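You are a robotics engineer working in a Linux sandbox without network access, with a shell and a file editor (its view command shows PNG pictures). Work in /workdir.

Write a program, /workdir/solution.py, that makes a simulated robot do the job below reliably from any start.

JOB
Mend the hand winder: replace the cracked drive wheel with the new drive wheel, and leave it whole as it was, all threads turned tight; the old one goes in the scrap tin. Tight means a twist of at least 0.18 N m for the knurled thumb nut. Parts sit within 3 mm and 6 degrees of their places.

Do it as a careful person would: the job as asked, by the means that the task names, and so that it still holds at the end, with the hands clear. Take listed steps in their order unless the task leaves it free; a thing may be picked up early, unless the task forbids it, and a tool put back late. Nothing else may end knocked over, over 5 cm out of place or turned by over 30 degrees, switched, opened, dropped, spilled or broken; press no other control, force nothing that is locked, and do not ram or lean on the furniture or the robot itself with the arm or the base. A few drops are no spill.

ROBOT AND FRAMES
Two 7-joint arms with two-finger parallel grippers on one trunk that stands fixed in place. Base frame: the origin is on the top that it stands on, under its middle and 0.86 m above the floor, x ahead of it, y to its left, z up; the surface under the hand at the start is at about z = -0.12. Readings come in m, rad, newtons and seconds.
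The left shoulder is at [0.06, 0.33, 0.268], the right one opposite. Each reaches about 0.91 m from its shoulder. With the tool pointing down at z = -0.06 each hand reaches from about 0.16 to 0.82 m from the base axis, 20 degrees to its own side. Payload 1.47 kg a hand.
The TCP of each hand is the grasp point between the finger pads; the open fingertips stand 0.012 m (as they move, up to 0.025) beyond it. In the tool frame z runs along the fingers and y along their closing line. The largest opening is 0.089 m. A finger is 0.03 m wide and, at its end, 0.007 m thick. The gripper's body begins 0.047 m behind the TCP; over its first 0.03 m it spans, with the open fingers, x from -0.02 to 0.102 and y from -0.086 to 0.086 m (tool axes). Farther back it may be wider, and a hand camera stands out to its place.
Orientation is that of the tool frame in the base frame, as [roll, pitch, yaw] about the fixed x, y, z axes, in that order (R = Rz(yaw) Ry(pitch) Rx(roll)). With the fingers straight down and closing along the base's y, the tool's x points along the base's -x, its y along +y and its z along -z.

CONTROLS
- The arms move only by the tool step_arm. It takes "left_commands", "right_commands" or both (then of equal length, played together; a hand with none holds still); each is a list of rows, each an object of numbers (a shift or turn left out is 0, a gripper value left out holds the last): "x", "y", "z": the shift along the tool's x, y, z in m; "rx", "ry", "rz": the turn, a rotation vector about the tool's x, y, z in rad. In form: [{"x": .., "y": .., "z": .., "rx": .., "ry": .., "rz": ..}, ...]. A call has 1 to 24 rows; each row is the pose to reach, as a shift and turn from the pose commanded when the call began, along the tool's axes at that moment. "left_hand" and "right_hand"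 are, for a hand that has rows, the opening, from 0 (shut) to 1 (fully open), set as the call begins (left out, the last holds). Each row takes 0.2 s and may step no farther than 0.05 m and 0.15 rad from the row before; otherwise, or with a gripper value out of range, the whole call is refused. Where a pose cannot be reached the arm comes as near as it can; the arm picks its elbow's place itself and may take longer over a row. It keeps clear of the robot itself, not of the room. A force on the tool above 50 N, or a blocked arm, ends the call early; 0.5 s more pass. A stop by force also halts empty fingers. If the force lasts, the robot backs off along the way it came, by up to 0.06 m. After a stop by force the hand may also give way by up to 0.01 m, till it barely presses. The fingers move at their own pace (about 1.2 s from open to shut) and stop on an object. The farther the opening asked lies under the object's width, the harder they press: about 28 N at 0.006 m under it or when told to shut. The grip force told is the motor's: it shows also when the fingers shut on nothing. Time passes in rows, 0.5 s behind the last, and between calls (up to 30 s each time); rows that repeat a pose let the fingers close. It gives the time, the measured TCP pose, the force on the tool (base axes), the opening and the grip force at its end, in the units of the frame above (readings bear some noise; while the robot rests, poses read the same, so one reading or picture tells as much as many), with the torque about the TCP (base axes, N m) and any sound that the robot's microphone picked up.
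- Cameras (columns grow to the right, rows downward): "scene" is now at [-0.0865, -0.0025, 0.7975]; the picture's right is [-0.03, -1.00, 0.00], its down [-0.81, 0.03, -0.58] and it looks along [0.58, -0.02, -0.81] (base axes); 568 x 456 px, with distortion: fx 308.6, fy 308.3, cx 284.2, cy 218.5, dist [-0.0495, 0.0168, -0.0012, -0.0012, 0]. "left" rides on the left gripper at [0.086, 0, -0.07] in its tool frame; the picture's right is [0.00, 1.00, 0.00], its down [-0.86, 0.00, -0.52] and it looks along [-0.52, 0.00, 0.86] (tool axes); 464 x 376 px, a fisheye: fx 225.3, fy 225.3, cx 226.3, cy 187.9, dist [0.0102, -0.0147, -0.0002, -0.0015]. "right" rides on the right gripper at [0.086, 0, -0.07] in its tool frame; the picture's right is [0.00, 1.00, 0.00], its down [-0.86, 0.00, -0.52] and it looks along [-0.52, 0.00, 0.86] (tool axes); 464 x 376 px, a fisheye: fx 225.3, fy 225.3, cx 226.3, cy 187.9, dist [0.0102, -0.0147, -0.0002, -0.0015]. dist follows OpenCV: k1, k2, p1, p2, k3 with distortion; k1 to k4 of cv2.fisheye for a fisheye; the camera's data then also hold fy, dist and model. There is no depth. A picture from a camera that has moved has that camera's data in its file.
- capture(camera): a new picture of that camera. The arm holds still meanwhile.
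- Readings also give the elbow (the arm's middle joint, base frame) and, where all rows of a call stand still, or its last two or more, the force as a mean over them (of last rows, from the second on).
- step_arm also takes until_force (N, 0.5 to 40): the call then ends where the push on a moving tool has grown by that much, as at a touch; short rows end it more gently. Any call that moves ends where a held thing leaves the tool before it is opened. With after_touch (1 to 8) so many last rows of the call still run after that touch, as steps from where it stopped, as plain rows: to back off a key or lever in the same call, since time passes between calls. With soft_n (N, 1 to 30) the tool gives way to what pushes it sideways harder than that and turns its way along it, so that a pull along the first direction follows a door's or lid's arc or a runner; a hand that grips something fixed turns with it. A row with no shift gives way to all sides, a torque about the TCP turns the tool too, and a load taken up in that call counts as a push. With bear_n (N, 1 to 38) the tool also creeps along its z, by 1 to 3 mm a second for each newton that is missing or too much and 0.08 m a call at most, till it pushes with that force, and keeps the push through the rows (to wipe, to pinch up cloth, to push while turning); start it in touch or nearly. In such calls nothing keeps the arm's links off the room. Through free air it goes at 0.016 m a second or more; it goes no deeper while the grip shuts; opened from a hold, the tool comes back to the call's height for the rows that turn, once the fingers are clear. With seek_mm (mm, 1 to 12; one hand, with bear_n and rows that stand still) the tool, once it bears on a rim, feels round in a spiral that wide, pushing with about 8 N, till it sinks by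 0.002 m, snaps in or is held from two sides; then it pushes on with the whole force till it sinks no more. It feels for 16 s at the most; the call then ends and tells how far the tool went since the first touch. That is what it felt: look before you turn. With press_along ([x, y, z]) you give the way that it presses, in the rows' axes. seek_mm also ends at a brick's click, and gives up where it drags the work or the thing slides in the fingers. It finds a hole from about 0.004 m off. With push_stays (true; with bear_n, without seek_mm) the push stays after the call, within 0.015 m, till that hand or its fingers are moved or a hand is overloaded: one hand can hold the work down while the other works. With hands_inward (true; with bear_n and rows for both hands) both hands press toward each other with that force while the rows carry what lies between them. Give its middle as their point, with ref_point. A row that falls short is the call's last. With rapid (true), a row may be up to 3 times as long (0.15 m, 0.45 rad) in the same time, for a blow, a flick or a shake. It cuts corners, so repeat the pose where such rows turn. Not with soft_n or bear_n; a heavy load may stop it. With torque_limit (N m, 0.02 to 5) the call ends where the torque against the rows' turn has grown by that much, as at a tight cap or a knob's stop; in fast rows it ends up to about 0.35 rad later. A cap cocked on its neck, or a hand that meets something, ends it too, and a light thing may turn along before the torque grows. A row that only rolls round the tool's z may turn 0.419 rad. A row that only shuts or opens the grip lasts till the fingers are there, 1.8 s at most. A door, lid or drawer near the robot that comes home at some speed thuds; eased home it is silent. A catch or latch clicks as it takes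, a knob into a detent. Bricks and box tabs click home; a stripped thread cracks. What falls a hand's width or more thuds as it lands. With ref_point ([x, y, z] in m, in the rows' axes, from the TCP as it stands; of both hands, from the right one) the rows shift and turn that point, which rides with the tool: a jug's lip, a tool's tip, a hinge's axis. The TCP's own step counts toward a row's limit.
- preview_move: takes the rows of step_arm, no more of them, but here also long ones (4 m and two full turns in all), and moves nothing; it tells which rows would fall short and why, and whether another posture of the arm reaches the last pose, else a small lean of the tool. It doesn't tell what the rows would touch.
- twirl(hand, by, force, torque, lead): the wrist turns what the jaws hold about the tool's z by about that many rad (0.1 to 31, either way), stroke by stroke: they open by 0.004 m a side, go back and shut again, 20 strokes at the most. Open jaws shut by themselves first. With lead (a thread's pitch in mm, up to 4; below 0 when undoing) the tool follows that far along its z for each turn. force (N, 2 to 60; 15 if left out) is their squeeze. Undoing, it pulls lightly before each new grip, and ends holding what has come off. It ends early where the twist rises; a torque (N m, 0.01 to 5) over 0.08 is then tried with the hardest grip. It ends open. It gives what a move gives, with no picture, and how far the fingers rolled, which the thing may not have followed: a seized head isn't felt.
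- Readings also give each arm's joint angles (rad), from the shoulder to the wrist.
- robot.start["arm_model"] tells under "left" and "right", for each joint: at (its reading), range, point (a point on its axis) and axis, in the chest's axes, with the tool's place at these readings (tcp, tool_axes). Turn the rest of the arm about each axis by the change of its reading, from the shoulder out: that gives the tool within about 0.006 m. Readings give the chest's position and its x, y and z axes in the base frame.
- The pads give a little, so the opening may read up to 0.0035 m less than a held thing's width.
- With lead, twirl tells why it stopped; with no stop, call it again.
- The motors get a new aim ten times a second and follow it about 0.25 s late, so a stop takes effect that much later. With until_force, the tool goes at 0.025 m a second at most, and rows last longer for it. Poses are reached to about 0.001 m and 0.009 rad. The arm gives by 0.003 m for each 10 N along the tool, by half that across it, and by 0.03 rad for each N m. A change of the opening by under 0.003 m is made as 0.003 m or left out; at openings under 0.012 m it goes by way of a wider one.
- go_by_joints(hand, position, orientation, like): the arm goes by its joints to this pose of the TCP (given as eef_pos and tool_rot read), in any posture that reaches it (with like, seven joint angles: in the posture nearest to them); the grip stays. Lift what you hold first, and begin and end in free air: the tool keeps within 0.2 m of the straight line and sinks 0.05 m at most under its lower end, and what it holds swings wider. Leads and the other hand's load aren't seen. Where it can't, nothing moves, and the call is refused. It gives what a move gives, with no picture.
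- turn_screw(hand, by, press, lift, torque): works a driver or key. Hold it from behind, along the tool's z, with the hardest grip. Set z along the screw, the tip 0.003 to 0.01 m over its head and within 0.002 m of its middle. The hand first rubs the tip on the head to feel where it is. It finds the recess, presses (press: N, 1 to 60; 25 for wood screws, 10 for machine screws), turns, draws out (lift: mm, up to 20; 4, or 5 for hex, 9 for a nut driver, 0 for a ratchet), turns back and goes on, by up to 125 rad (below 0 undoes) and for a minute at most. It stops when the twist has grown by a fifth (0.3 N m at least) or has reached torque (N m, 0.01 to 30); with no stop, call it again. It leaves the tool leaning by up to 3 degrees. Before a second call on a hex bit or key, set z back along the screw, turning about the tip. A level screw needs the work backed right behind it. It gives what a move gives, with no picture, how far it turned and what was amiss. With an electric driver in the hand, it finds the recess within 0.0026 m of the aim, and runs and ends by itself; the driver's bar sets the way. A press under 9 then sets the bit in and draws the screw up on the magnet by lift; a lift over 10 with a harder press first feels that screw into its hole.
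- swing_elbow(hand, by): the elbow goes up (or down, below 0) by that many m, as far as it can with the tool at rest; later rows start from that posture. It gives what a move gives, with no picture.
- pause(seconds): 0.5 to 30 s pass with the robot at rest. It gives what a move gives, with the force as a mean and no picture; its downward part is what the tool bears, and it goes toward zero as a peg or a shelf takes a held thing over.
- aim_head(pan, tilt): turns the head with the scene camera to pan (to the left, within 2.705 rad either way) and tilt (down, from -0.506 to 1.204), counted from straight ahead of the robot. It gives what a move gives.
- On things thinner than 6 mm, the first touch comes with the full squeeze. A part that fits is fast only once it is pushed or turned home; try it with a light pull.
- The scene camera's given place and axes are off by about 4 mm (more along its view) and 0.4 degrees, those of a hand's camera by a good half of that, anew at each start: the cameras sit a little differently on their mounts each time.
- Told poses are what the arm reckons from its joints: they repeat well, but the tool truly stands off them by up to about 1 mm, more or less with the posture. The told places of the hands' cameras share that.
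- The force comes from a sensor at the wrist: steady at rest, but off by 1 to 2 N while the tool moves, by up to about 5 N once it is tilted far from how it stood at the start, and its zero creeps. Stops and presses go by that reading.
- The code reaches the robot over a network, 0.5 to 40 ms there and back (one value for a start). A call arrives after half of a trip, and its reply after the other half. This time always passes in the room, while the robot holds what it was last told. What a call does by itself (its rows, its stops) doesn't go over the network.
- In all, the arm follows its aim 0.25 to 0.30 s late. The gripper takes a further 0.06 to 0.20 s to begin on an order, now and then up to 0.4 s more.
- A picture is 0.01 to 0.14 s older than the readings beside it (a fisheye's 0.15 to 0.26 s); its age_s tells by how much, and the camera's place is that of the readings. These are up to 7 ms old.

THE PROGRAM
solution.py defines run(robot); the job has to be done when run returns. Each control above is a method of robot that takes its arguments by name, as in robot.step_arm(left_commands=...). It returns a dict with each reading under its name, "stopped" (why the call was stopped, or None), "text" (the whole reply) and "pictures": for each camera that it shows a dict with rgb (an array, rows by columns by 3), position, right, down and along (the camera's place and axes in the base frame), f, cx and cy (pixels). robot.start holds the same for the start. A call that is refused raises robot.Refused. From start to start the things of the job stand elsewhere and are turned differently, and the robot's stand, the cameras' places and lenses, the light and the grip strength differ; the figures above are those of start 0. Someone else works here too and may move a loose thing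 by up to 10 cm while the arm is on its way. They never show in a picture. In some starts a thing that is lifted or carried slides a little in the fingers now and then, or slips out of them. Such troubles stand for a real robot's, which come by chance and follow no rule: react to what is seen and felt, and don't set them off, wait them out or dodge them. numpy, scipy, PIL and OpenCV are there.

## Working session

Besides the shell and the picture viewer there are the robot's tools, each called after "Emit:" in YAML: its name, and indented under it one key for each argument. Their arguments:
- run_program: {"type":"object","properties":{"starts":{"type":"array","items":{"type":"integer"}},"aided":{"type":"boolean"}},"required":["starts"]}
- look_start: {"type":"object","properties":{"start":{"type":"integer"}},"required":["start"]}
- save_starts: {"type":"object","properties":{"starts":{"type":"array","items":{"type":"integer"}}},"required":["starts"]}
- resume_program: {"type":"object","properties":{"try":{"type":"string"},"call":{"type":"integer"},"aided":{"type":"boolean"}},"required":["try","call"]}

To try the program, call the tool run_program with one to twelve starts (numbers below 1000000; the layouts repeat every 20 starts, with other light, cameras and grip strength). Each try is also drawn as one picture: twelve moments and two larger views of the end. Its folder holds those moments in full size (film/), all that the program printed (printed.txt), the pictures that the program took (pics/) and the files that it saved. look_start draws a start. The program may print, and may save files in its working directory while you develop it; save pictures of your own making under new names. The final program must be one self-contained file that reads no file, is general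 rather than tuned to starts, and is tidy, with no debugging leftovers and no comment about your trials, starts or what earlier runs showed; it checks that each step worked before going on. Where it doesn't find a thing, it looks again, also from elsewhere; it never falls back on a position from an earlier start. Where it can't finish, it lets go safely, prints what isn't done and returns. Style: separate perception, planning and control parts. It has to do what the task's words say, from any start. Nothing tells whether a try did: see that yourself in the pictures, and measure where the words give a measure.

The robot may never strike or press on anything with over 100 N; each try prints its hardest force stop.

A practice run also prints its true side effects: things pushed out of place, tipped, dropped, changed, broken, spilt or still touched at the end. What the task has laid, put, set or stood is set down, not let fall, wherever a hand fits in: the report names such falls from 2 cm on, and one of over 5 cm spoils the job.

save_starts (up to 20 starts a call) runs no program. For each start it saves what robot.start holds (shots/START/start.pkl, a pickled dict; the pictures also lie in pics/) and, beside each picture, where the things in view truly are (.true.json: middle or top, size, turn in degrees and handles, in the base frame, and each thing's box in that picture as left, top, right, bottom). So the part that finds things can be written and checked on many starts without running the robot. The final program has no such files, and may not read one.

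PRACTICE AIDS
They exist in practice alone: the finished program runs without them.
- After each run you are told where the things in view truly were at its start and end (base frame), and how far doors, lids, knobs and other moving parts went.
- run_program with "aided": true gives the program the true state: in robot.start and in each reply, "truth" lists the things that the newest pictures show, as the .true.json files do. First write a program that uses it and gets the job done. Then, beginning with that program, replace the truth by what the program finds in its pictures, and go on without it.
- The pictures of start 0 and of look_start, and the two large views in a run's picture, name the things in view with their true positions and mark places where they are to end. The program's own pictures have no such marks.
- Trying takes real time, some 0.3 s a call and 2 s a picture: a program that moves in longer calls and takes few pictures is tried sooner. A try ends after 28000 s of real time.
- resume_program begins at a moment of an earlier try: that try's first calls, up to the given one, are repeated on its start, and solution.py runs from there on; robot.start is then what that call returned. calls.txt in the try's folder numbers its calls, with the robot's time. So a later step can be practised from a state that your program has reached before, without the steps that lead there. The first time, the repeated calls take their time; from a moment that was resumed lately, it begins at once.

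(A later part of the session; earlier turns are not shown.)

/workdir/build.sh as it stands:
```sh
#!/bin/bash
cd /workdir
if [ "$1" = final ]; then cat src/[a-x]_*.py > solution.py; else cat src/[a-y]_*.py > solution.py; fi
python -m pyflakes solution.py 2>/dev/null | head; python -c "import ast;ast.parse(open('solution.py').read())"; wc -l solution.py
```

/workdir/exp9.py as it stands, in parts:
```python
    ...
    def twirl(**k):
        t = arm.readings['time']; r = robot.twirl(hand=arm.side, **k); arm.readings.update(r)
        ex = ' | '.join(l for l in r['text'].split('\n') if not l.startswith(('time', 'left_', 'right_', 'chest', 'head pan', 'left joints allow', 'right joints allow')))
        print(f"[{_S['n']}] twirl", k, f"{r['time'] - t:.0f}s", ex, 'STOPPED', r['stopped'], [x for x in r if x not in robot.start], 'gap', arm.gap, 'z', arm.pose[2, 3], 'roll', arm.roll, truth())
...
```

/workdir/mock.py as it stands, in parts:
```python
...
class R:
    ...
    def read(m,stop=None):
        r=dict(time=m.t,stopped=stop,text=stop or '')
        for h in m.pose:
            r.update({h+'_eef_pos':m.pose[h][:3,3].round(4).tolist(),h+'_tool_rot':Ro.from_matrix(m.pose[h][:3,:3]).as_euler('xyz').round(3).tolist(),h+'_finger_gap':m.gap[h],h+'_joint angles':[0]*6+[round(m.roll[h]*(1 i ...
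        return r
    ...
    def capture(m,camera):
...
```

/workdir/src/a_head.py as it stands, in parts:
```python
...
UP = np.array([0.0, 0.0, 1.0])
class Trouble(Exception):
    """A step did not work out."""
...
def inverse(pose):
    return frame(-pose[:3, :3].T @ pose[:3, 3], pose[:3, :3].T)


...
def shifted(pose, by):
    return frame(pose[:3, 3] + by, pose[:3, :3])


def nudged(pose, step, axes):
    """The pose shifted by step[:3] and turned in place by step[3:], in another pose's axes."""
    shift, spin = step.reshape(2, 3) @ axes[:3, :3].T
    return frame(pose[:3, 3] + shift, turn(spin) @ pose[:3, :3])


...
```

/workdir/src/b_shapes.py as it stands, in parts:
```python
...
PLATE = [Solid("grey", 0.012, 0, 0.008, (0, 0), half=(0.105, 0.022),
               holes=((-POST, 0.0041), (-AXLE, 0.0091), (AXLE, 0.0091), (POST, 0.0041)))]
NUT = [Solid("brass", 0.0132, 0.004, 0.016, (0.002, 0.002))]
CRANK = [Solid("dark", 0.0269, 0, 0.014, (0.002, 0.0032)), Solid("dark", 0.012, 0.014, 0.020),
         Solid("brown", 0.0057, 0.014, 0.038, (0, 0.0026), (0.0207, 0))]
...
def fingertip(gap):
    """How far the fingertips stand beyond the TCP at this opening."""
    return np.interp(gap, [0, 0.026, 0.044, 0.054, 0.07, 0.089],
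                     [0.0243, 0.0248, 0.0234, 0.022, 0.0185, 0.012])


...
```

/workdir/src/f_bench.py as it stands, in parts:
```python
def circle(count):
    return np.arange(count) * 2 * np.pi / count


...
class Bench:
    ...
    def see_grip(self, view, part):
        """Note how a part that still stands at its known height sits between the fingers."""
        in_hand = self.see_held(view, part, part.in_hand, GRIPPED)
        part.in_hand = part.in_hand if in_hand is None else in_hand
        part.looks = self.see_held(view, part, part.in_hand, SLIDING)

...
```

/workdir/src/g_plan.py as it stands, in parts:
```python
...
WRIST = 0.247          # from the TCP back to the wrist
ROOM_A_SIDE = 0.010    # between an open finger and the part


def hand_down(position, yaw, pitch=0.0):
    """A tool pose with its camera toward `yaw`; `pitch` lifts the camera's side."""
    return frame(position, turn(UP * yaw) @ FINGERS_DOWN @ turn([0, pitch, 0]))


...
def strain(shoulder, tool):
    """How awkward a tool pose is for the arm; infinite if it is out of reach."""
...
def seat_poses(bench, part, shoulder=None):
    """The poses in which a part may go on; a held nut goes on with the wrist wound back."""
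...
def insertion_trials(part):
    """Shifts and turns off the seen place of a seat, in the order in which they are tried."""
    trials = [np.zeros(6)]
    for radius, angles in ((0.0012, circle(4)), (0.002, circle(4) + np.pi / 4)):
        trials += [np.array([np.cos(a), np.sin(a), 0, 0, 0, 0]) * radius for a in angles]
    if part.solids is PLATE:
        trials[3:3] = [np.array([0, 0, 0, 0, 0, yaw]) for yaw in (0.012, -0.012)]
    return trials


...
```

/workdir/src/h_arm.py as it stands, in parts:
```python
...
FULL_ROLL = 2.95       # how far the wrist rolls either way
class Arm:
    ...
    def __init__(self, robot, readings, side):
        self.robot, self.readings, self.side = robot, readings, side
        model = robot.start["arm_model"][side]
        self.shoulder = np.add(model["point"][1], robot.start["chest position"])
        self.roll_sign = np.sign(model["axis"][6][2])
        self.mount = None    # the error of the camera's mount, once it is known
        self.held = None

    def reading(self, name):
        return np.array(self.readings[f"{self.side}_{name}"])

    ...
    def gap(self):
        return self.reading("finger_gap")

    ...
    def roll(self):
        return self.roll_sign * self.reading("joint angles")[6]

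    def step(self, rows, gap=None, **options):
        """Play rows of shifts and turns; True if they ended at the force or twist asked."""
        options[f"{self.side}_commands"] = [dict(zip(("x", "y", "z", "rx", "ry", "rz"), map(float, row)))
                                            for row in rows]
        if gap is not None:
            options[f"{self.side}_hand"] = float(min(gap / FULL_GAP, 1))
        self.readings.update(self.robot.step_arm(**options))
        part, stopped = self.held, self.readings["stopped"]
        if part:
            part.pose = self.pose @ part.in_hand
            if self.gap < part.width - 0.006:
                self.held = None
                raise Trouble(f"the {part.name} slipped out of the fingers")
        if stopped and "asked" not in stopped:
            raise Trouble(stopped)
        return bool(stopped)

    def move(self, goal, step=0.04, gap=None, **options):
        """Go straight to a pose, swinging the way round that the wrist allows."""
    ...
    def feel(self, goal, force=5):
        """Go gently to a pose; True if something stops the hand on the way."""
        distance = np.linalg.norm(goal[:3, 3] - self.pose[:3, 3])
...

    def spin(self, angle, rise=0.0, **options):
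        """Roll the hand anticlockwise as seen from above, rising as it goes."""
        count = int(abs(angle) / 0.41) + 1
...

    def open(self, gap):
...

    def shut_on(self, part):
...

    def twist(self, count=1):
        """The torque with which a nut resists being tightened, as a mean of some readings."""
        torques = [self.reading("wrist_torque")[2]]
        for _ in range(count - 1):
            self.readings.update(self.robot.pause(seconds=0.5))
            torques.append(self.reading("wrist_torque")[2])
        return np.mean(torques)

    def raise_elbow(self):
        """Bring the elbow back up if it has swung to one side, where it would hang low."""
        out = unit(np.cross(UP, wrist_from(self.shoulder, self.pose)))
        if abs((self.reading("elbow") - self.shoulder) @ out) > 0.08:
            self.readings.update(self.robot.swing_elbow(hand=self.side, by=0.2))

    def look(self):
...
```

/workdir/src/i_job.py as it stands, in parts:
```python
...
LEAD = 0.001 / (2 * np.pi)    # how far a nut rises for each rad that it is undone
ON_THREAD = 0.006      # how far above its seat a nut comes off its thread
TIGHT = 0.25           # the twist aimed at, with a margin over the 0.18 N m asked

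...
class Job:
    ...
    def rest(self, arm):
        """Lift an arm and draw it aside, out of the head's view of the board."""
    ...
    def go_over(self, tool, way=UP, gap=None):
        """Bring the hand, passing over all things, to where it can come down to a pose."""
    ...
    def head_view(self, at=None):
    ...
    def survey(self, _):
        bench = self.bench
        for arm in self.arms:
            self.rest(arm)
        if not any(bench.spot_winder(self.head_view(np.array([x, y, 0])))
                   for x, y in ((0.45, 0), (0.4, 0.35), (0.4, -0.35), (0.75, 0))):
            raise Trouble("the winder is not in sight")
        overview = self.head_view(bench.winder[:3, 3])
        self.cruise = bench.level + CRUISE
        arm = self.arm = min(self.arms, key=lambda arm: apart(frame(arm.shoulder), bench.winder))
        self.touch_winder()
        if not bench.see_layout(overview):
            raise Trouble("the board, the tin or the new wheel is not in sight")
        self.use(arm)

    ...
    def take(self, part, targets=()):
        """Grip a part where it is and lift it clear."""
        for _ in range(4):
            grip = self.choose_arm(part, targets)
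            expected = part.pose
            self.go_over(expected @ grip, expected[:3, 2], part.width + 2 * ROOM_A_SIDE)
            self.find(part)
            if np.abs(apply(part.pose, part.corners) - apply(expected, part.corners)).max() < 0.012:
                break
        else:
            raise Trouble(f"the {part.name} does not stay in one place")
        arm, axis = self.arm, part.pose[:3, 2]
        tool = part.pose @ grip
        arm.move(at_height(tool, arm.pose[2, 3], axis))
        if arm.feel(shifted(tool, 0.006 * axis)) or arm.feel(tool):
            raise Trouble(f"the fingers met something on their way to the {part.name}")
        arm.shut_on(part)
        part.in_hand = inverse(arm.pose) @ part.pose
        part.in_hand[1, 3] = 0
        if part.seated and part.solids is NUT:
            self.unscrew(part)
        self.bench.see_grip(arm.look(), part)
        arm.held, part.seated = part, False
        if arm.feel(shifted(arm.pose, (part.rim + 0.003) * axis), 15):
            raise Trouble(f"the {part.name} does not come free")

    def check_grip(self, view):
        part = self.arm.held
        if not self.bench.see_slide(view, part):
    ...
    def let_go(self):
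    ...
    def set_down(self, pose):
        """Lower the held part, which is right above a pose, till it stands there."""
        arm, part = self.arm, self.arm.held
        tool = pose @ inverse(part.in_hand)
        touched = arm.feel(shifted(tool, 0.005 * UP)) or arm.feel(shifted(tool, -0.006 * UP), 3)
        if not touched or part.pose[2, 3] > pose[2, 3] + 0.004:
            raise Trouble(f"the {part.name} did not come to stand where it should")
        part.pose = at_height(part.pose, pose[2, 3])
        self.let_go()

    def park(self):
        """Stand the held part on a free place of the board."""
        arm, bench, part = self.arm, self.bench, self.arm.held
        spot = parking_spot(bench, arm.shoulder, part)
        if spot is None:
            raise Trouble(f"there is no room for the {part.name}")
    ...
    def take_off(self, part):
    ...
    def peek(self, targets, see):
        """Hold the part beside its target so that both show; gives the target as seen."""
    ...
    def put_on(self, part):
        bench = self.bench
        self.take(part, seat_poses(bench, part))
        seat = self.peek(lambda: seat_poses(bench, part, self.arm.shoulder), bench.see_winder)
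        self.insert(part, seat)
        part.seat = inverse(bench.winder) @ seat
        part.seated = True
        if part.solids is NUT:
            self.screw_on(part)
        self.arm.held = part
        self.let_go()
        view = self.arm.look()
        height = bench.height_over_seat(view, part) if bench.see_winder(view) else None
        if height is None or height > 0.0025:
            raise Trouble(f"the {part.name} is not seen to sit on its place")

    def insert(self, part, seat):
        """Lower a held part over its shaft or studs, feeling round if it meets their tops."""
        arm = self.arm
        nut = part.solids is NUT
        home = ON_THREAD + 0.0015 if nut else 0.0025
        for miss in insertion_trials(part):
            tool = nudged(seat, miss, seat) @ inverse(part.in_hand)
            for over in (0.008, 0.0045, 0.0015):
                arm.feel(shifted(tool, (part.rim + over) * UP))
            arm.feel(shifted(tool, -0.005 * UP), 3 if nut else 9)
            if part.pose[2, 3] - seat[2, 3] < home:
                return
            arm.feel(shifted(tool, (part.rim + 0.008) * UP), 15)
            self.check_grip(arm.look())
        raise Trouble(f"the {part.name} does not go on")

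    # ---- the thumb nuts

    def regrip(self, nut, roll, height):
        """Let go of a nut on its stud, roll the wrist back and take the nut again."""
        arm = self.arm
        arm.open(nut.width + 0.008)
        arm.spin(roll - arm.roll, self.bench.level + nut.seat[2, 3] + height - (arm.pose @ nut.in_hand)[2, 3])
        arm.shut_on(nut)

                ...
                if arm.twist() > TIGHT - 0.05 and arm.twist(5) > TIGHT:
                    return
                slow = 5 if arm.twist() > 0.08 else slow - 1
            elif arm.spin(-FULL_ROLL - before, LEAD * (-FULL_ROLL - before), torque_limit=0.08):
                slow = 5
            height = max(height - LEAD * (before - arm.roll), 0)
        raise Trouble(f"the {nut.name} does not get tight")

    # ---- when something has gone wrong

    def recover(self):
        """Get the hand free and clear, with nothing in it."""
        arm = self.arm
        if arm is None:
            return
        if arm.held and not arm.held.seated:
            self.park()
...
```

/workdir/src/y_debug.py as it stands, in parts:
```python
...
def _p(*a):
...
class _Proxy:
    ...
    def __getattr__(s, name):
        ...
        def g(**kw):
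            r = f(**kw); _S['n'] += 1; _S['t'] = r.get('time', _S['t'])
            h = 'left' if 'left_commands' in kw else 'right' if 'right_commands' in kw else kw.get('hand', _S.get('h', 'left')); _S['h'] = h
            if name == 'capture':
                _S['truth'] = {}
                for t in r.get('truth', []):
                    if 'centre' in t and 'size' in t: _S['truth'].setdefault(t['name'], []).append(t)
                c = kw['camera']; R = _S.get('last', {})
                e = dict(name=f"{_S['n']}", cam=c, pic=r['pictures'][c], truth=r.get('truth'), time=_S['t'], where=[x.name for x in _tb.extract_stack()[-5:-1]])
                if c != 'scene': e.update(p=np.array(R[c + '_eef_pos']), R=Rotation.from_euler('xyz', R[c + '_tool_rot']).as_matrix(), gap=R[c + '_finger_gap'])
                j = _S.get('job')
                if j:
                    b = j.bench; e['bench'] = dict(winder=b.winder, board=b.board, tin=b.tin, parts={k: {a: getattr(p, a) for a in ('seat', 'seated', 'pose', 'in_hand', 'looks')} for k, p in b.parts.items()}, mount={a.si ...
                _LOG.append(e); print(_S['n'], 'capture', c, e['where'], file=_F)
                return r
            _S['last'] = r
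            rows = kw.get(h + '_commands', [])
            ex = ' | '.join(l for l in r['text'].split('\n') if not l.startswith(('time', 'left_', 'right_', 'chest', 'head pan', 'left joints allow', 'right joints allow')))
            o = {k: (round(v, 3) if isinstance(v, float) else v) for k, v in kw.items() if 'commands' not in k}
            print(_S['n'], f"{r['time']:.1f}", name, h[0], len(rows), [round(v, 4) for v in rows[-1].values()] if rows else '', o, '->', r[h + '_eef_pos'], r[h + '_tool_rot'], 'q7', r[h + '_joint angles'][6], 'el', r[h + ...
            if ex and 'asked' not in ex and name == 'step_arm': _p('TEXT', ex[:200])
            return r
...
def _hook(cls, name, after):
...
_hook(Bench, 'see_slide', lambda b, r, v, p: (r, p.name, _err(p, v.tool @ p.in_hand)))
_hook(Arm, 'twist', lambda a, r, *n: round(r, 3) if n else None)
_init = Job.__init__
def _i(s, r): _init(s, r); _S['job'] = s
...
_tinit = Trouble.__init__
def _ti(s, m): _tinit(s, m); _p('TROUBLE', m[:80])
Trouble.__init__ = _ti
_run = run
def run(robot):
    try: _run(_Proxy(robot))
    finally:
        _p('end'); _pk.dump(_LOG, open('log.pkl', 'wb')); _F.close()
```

View /workdir/v/a.png

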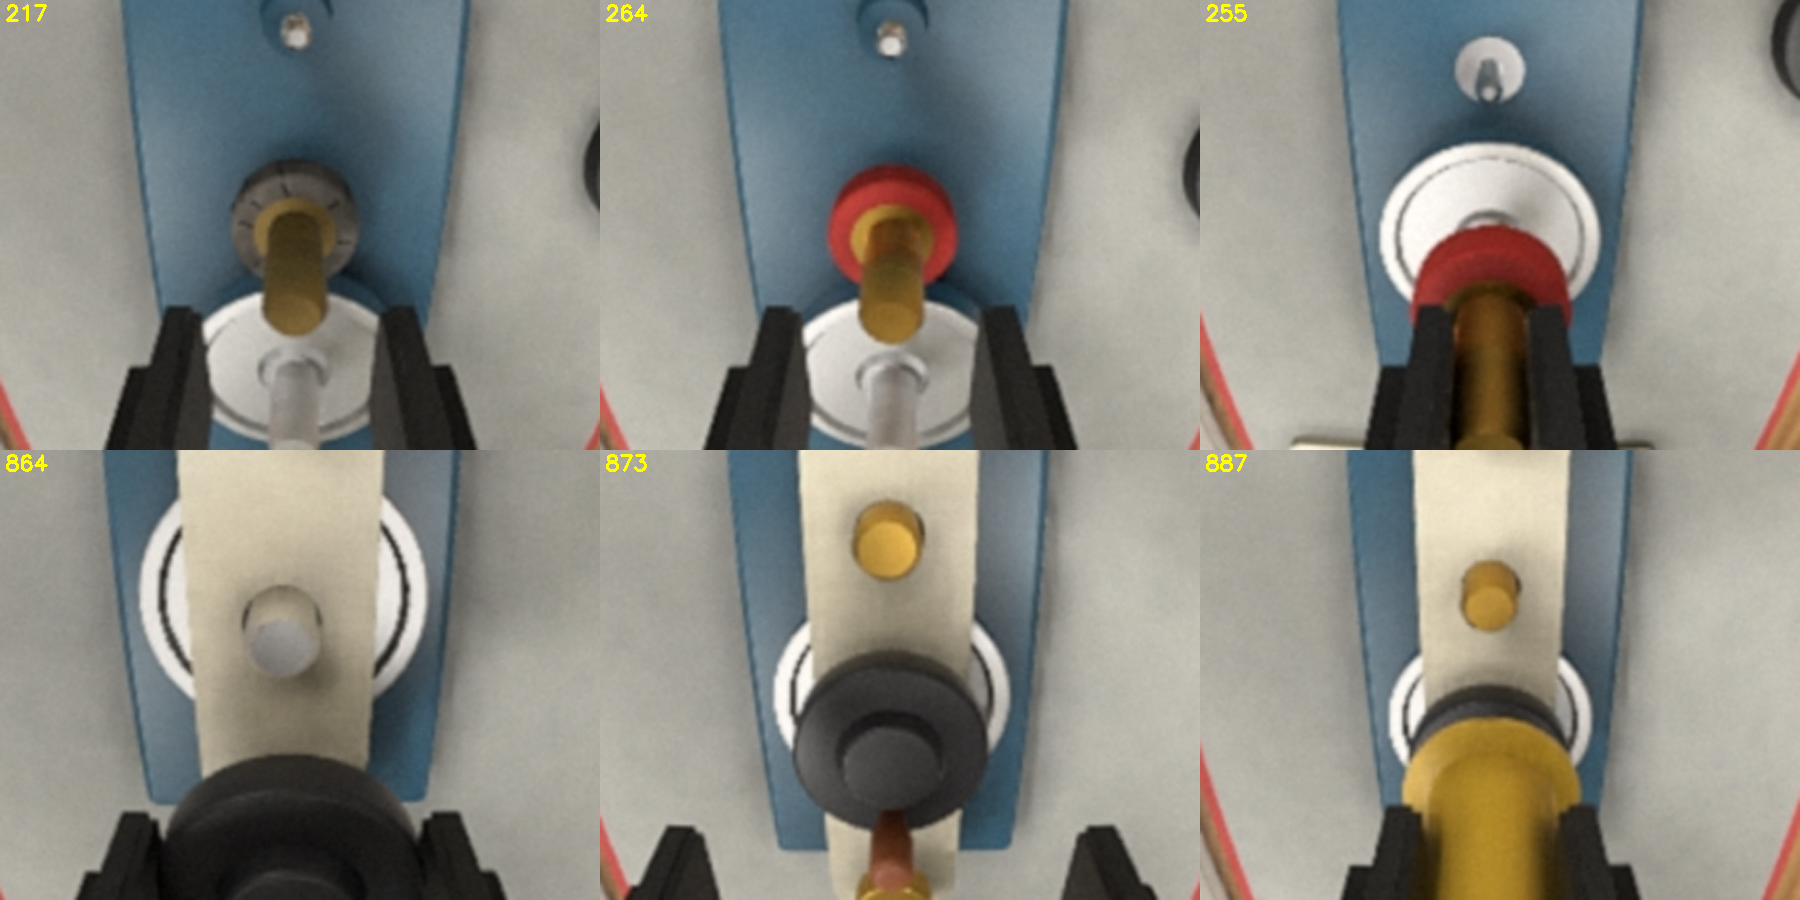

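```bash
cd /workdir && cp -r src src_bak1 && python - <<'EOF'
import re
def sub(f, a, b):
    s = open(f).read(); assert s.count(a) == 1, (f, a, s.count(a)); open(f, 'w').write(s.replace(a, b))
H = 'src/h_arm.py'; J = 'src/i_job.py'; G = 'src/g_plan.py'; Y = 'src/y_debug.py'
s = open(H).read()
a, b = s.index('    def twist('), s.index('    def raise_elbow')
open(H, 'w').write(s[:a] + '''    def tighten(self, torque):
        """Turn a gripped nut on, by a turn at most; True if it took the twist.  It ends open."""
        self.readings.update(self.robot.twirl(hand=self.side, by=6, force=30, torque=torque, lead=1))
        return "torque asked" in (self.readings["stopped"] or "")

''' + s[b:])
sub(H, '''        self.held = None

    def reading''', '''        self.held = None
        self.snaps = 0       # how often something was heard to snap home

    def reading''')
sub(H, '''        part, stopped = self.held, self.readings["stopped"]
''', '''        self.snaps += "snap" in self.readings["text"].partition("heard")[2]
        part, stopped = self.held, self.readings["stopped"]
''')
s = open(J).read()
a, b = s.index('    # ---- the thumb nuts'), s.index('    # ---- when something has gone wrong')
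open(J, 'w').write(s[:a] + '''    def press_home(self, crank):
        """Push the crank down with a finger on each side of its hub."""
        tool = min(crank_presses(crank), key=lambda tool: strain(self.arm.shoulder, tool))
        self.go_over(tool, gap=PRESS_GAP)
        self.arm.feel(shifted(tool, 0.004 * UP))
        self.arm.feel(shifted(tool, -0.016 * UP), 30)
        self.go_over(tool)

    # ---- the thumb nuts

    def nut_height(self, nut):
        """How far above its seat the hand is set to hold a nut."""
        return (self.arm.pose @ nut.in_hand - self.bench.winder @ nut.seat)[2, 3]

    def stroke(self, roll, **options):
        """Turn a gripped nut till the wrist has this roll, following its thread."""
        angle = roll - self.arm.roll
        return self.arm.spin(angle, LEAD * angle, **options)

    def regrip(self, nut, roll):
        """Let go of a nut on its stud, roll the wrist back and take the nut again."""
        arm, height = self.arm, self.nut_height(nut)
        arm.open(nut.width + 0.008)
        arm.spin(roll - arm.roll, np.clip(height, 0, ON_THREAD) - height)
        arm.shut_on(nut)

    def unscrew(self, nut):
        """Undo a gripped nut till a light pull shows that it is off its thread."""
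        arm = self.arm
        for _ in range(14):
            self.stroke(FULL_ROLL)
            if self.nut_height(nut) > ON_THREAD - 0.0008:
                if not arm.move(shifted(arm.pose, 0.004 * UP), 0.001, until_force=3):
                    return
            self.regrip(nut, -FULL_ROLL)
        raise Trouble(f"the {nut.name} does not come off")

    def screw_on(self, nut):
        """Run a nut that is held on its stud down the thread, and tighten it."""
        arm = self.arm
        arm.step([(0, 0, 0.001, 0, 0, 0)])
        for _ in range(14):
            if self.stroke(-FULL_ROLL, torque_limit=0.08) and arm.tighten(TIGHT):
                return
            self.regrip(nut, FULL_ROLL)
        raise Trouble(f"the {nut.name} does not get tight")

''' + s[b:])
sub(J, 'TIGHT = 0.25 ', 'TIGHT = 0.28 ')
sub(J, '''        self.bench.see_grip(arm.look(), part)
        arm.held, part.seated = part, False
        if arm.feel(shifted(arm.pose, (part.rim + 0.003) * axis), 15):
            raise Trouble(f"the {part.name} does not come free")
''', '''        self.bench.see_grip(arm.look(), part)
        start, arm.held = arm.pose, part
        if arm.feel(shifted(start, (part.rim + 0.003) * axis), 7 if part.solids is NUT else 13):
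            arm.feel(start)
            raise Trouble(f"the {part.name} does not come free")
        part.seated = False
''')
sub(J, '''        bench = self.bench
        self.take(part, seat_poses(bench, part))
        seat = self.peek(lambda: seat_poses(bench, part, self.arm.shoulder), bench.see_winder)
        self.insert(part, seat)
''', '''        bench = self.bench
        self.take_off(part)
        self.take(part, seat_poses(bench, part))
        seat = self.peek(lambda: seat_poses(bench, part, self.arm.shoulder), bench.see_winder)
        snaps = self.arm.snaps
        self.insert(part, seat)
''')
sub(J, '''        self.let_go()
        view = self.arm.look()
''', '''        self.let_go()
        if part.solids is CRANK:
            self.press_home(part)
            if self.arm.snaps == snaps:
                raise Trouble(f"the {part.name} did not snap home")
        view = self.arm.look()
''')
sub(J, "height > 0.0025:", "height > 0.003:")
sub(J, '''        for miss in insertion_trials(part):
            tool = nudged(seat, miss, seat) @ inverse(part.in_hand)
''', '''        for miss in insertion_trials(part):
            tool = nudged(seat, miss, arm.pose) @ inverse(part.in_hand)
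''')
sub(G, '''    """Shifts and turns off the seen place of a seat, in the order in which they are tried."""
    trials = [np.zeros(6)]
    for radius, angles in ((0.0012, circle(4)), (0.002, circle(4) + np.pi / 4)):
        trials += [np.array([np.cos(a), np.sin(a), 0, 0, 0, 0]) * radius for a in angles]
    if part.solids is PLATE:
        trials[3:3] = [np.array([0, 0, 0, 0, 0, yaw]) for yaw in (0.012, -0.012)]
    return trials
''', '''    """Shifts and turns off the seen place of a seat, in tool axes, in the order to try them."""
    shifts = [(0, 0), (-1.3, 0), (1.3, 0), (0, -1.3), (0, 1.3), (-1.5, -1.5), (1.5, 1.5), (-1.5, 1.5), (1.5, -1.5)]
    trials = [np.array([x, y, 0, 0, 0, 0]) * 0.001 for x, y in shifts]
    if part.solids is PLATE:
        trials[3:3] = [np.array([0, 0, 0, 0, 0, yaw]) for yaw in (0.012, -0.012)]
    return trials


def crank_presses(crank):
    """Tool poses with the fingertips on the crank's disc, and its knob clear of them."""
    return [crank.pose @ hand_down((0, 0, CRANK[0].top + fingertip(PRESS_GAP)), yaw) for yaw in circle(2)]
''')
sub(G, '''ROOM_A_SIDE = 0.010    # between an open finger and the part
''', '''ROOM_A_SIDE = 0.010    # between an open finger and the part
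PRESS_GAP = 0.031      # the opening with which the fingers straddle the crank's hub
''')
sub(Y, "_hook(Arm, 'twist', lambda a, r, *n: round(r, 3) if n else None)\n", "")
sub(Y, '''def _ti(s, m): _tinit(s, m); _p('TROUBLE', m[:80])
''', '''class _Halt(BaseException): pass
def _ti(s, m):
    _tinit(s, m); _p('TROUBLE', m[:80]); j = _S.get('job')
    if j and j.arm and not _S.get('busy'):
        _S['busy'] = True
        j.robot.capture(camera='scene'); j.robot.capture(camera=j.arm.side)
        if _HALT and ('slipped' in m or 'left the tool' in m):
            j.arm.held = None; j.arm.move(shifted(j.arm.pose, 0.1 * UP)); j.arm.look(); j.rest(j.arm); j.head_view(j.bench.board[:3, 3]); raise _Halt
        _S['busy'] = False
_HALT = True
''')
sub(Y, "    try: _run(_Proxy(robot))\n", "    try: _run(_Proxy(robot))\n    except _Halt: pass\n")
sub(Y, "if ex and 'asked' not in ex and name == 'step_arm': _p('TEXT', ex[:200])", "if ex and ('asked' not in ex or 'heard' in ex) and name == 'step_arm' and 'pop' not in ex: _p('TEXT', ex[-100:])")
EOF
./build.sh; sed -n 1,200p mock.py
```

```text
1515 solution.py
"""crude offline stand-in for the robot: flow check only"""
import sys,os,pickle,numpy as np,cv2,importlib.util,json,glob
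from scipy.spatial.transform import Rotation as Ro
s=int(sys.argv[1]); EV=dict(a.split('=') for a in sys.argv[2:])
os.makedirs(f'/tmp/mock{s}',exist_ok=True); os.chdir(f'/tmp/mock{s}')
spec=importlib.util.spec_from_file_location('sol','/workdir/solution.py'); S=importlib.util.module_from_spec(spec); sys.modules['sol']=S; spec.loader.exec_module(S)
from sol import frame,apply,inverse,upright,turn,wrap,shifted,UP,yaw_of
st=pickle.load(open(f'/workdir/shots/{s}/start.pkl','rb')); T={}
for f in glob.glob(f'/workdir/shots/{s}/**/*.true.json',recursive=True): T.update({t['name']:t for t in json.load(open(f))['things'] if 'centre' in t})
COL=dict(blue=(40,70,100),grey=(190,190,185),dark=(50,50,52),red=(170,40,35),brass=(200,160,50),brown=(140,80,45))
class R:
    class Refused(Exception): pass
    def __init__(m):
        m.start=st; m.t=0; z=T['winder base']['foot_top_z'][0]; m.z=z
        m.W=upright([*T['winder base']['centre'][:2],z],np.pi/2*np.sign(z)); m.P=S.winder_parts()
        for p in m.P.values(): p.pose=m.W@p.seat; p.turns=0
        m.P['new'].pose=upright([*T['drive wheel']['centre'][:2],z]); m.tin=upright([*T['scrap tin']['centre'][:2],z],np.radians(T['scrap tin']['yaw']))
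        m.board=upright([*T['mending board']['centre'][:2],z],np.pi/2); m.pose={};m.gap={};m.roll={};m.held={}; m.tz=0; m.head=st['pictures']['scene']
        for h in('left','right'):
            m.pose[h]=frame(st[h+'_eef_pos'],Ro.from_euler('xyz',st[h+'_tool_rot']).as_matrix()); m.gap[h]=0.0888; m.roll[h]=S.roll_at(m.sh(h),m.pose[h]); m.held[h]=None
    def sh(m,h): return np.array([0.06,0.33 if h=='left' else -0.33,0.268])
    def read(m,stop=None):
        r=dict(time=m.t,stopped=stop,text=stop or '')
        for h in m.pose:
            r.update({h+'_eef_pos':m.pose[h][:3,3].round(4).tolist(),h+'_tool_rot':Ro.from_matrix(m.pose[h][:3,:3]).as_euler('xyz').round(3).tolist(),h+'_finger_gap':m.gap[h],h+'_joint angles':[0]*6+[round(m.roll[h]*(1 if h=='left' else -1),3)],h+'_elbow':(m.sh(h)+[0,0,0.3]).tolist(),h+'_contact_force':[0,0,0],h+'_mean force':[0,0,0],h+'_grip_force':0,h+'_wrist_torque':[0,0,round(m.tz+np.random.randn()*0.03,2)]})
        return r
    def floor(m,p,pose):
        l=apply(inverse(m.W),pose[:3,3])
        for q in [p]:
            d=np.linalg.norm(l[:2]-q.seat[:2,3])
            if d<0.02: return m.z+q.seat[2,3]+(p.rim if d>0.0025 else (max(min(p.turns,6),0)*1e-3 if p.solids is S.NUT else 0))
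        return m.z+0.004*(S.apart(pose,m.tin)<0.05)
    def step_arm(m,until_force=None,torque_limit=None,**k):
        h='left' if 'left_commands' in k else 'right'; rows=k[h+'_commands']; assert 1<=len(rows)<=24; p0=m.pose[h]; prev=np.eye(4); pv=np.zeros(6); m.t+=0.5
        if h+'_hand' in k:
            g=k[h+'_hand']*0.0888; m.t+=0.5
            if m.held[h] and g>m.held[h][0].width:
                p=m.held[h][0]; m.held[h]=None; m.tz=0; fall=p.pose[2,3]-m.floor(p,p.pose)
                if fall>0.002: print('MOCK fall',p.name,fall)
                p.pose=shifted(p.pose,-fall*UP)
            for p in m.P.values():
                l=apply(inverse(p0),apply(p.pose,[0,0,p.tips+0.01]))
                if not m.held[h] and g<p.width and np.abs(l-[0,0,0.014]).max()<0.009: ih=inverse(p0)@p.pose; ih[1,3]=0; m.held[h]=(p,ih)
            m.gap[h]=m.held[h][0].width if m.held[h] else g
        for row in rows:
            v=np.array([row.get(a,0) for a in('x','y','z','rx','ry','rz')]); M=frame(v[:3],turn(v[3:])); d=inverse(prev)@M; pure=not v[3:5].any()
            if np.linalg.norm(d[:3,3])>0.05 or np.linalg.norm(S.rotvec(d[:3,:3]))>(0.419 if pure else 0.15): raise m.Refused('row too long')
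            prev=M; new=p0@M; old=m.pose[h]; m.t+=max(0.2,np.linalg.norm(d[:3,3])/0.025*bool(until_force)); stop=None
            out=S.wrist_from(m.sh(h),new)
            if np.hypot(np.linalg.norm(out[:2])-0.076,out[2])>0.649: print('MOCK unreachable',new[:3,3])
            if m.held[h]:
                p,ih=m.held[h]; q=new@ih; f=m.floor(p,q); nut=p.solids is S.NUT and f>m.z+0.04 and p.pose[2,3]<m.z+0.0555
                if nut:
                    p.turns=min(p.turns+wrap(yaw_of(new)-yaw_of(old))/2/np.pi,6.2); m.tz=min(max(-p.turns*6.28*0.4,0),0.35)
                    if torque_limit and m.tz>torque_limit: stop='the torque grew by the amount asked'
                    if until_force and p.turns<6.1 and q[2,3]>p.pose[2,3]+0.0005: new=old; stop='as was asked'
                if q[2,3]<f-1e-4 and until_force: new=shifted(new,(f-q[2,3])*UP); stop='as was asked'
                elif q[2,3]<f-0.004: print('MOCK crash',p.name)
                p.pose=new@ih
                if EV.get('drop')==p.name.split()[-1] and p.pose[2,3]>m.z+0.06 and f<m.z+0.01:
                    del EV['drop']; m.held[h]=None; m.gap[h]=0; p.pose=upright([*p.pose[:2,3],m.z],yaw_of(p.pose)+0.4); stop='the held thing left'
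            elif until_force and m.gap[h]<0.005 and S.apart(new,m.P['core'].pose)<0.015 and new[2,3]<m.z+0.1363: new=shifted(new,(m.z+0.1363-new[2,3])*UP); stop='as was asked'
            m.roll[h]+=wrap(S.roll_at(m.sh(h),new)-S.roll_at(m.sh(h),old)); m.pose[h]=new
            if abs(m.roll[h])>3.05: print('MOCK roll limit')
            if 'move' in EV and not m.held[h] and (p:=m.P.get(EV['move'])) and p.pose[2,3]<m.z+0.005 and S.apart(new,p.pose)<0.003 and new[2,3]<m.z+float(EV.get('at',0.2)):
                del EV['move']; p.pose=S.turned(shifted(p.pose,apply(upright((0,0,0),yaw_of(m.W)),eval(EV.get('by','[-0.05,0.0,0]')))),[0.5])[0]
            if stop: return m.read(stop)
        return m.read()
    def pause(m,seconds): m.t+=seconds; return m.read()
    def swing_elbow(m,hand,by): return m.read()
    def aim_head(m,pan,tilt):
        A=turn([0,0,pan])@turn([0,tilt,0]); m.head=dict(m.head,along=A[:,0],right=-A[:,1],down=-A[:,2]); return m.read()
    def capture(m,camera):
        if camera=='scene': pic=dict(m.head)
        else:
            t=m.pose[camera]; pic=dict(st['pictures'][camera],position=apply(t,[0.086,0,-0.07]),right=t[:3,1],down=t[:3,:3]@S.unit(np.array([-.86,0,-.52])),along=t[:3,:3]@S.unit(np.array([-.52,0,.86])))
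        v=S.View(pic); H,W=v.rgb.shape[:2]; px=np.stack(np.meshgrid(np.arange(W),np.arange(H)),-1).reshape(-1,2); rays=v.rays(px)
        pts=v.on_level(px,m.z); off=np.max(np.abs(apply(inverse(m.board),pts)[:,:2])-S.BOARD_HALF,axis=1)
        im=np.where((off<-0.0075)[:,None],[150,150,146],np.where((off<0)[:,None],[190,60,55],[170,130,90])).astype(float); dep=np.full(len(px),np.inf)
        B=[(S.BASE,m.W),([S.replace(S.TIN[0],bottom=0,top=0.028) ] if 0 else S.TIN,m.tin)]+[(p.solids,p.pose) for p in m.P.values()]+([(S.finger_solids(m.gap[camera]),t)] if camera!='scene' else [])
        for sol,pose in B:
            near=np.nonzero(rays@S.unit(pose[:3,3]-v.eye)>np.cos(min(np.arcsin(min(0.13/np.linalg.norm(pose[:3,3]-v.eye),1))+0.02,2)))[0]
            e=apply(inverse(pose),v.eye); r=rays[near]@pose[:3,:3]
            for k,so in enumerate(sol):
                d=so.hit(e,r); on=d<dep[near]; zz=e[2]+r[on,2]*d[on]; dep[near[on]]=d[on]
                im[near[on]]=np.array(COL[so.colour])*np.where(np.abs(zz-so.top)<1e-5,1+0.15*(so.half is not None)+0.15*(sol is S.TIN),0.75)[:,None]
        pic['rgb']=np.clip(cv2.GaussianBlur(im.reshape(H,W,3),(0,0),0.7),0,255).astype(np.uint8)
        return dict(pictures={camera:pic},stopped=None,text='')
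r=R(); S.run(r)
print('t',r.t,[(k,(apply(inverse(r.W),p.pose[:3,3])*1e3).round(1).tolist(),round(p.turns,2)) for k,p in r.P.items()])
```

```bash
cd /workdir && python - <<'EOF'
s=open('mock.py').read()
s=s.replace("    def pause(m,seconds)","""    def twirl(m,hand,**k):
        m.held[hand]=None; m.gap[hand]=0.038; m.tz=0; return m.read('the twist at the wrist rose to the torque asked for')
    def pause(m,seconds)""")
s=s.replace("            m.roll[h]+=","            if until_force==30: new=old; stop='as was asked; heard: snap'\n            m.roll[h]+=")
open('mock.py','w').write(s)
EOF
grep -o "stopped: the twist.*" runs/015_start0/steps.txt | head -2; timeout 550 python mock.py 2 2>&1 | tail -20
```

```text
stopped: the twist at the wrist rose to the torque asked for
stopped: the twist at the wrist rose to the torque asked for
MOCK crash thumb nut by the core
MOCK crash thumb nut by the core
MOCK crash thumb nut by the core
MOCK crash thumb nut by the core
[425 642s] TEXT as was asked; heard: snap
[456 681s] TROUBLE the winding core is not seen to sit on its place
Trouble as I tried to put on the winding core: the winding core is not seen to sit on its place
[458 681s] recover 
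[503 735s] TROUBLE the winding core is not seen to sit on its place
Trouble as I tried to put on the winding core: the winding core is not seen to sit on its place
[505 735s] recover 
[550 790s] TROUBLE the winding core is not seen to sit on its place
Trouble as I tried to put on the winding core: the winding core is not seen to sit on its place
[552 790s] recover 
[597 844s] TROUBLE the winding core is not seen to sit on its place
Trouble as I tried to put on the winding core: the winding core is not seen to sit on its place
[599 844s] recover 
Not done: put on the winding core
[606 854s] end
t 854.3000000000343 [('core', [-28.0, -0.1, 50.0], 0), ('crank', [31.1, 0.0, 50.0], 0), ('nut_a', [89.2, -0.5, 47.9], np.float64(-0.07)), ('nut_b', [-90.9, 0.3, 48.0], np.float64(-0.05)), ('plate', [-0.1, -0.3, 40.0], 0), ('old', [-248.6, -75.1, 4.0], 0), ('new', [-27.8, 0.0, 18.0], 0)]
```

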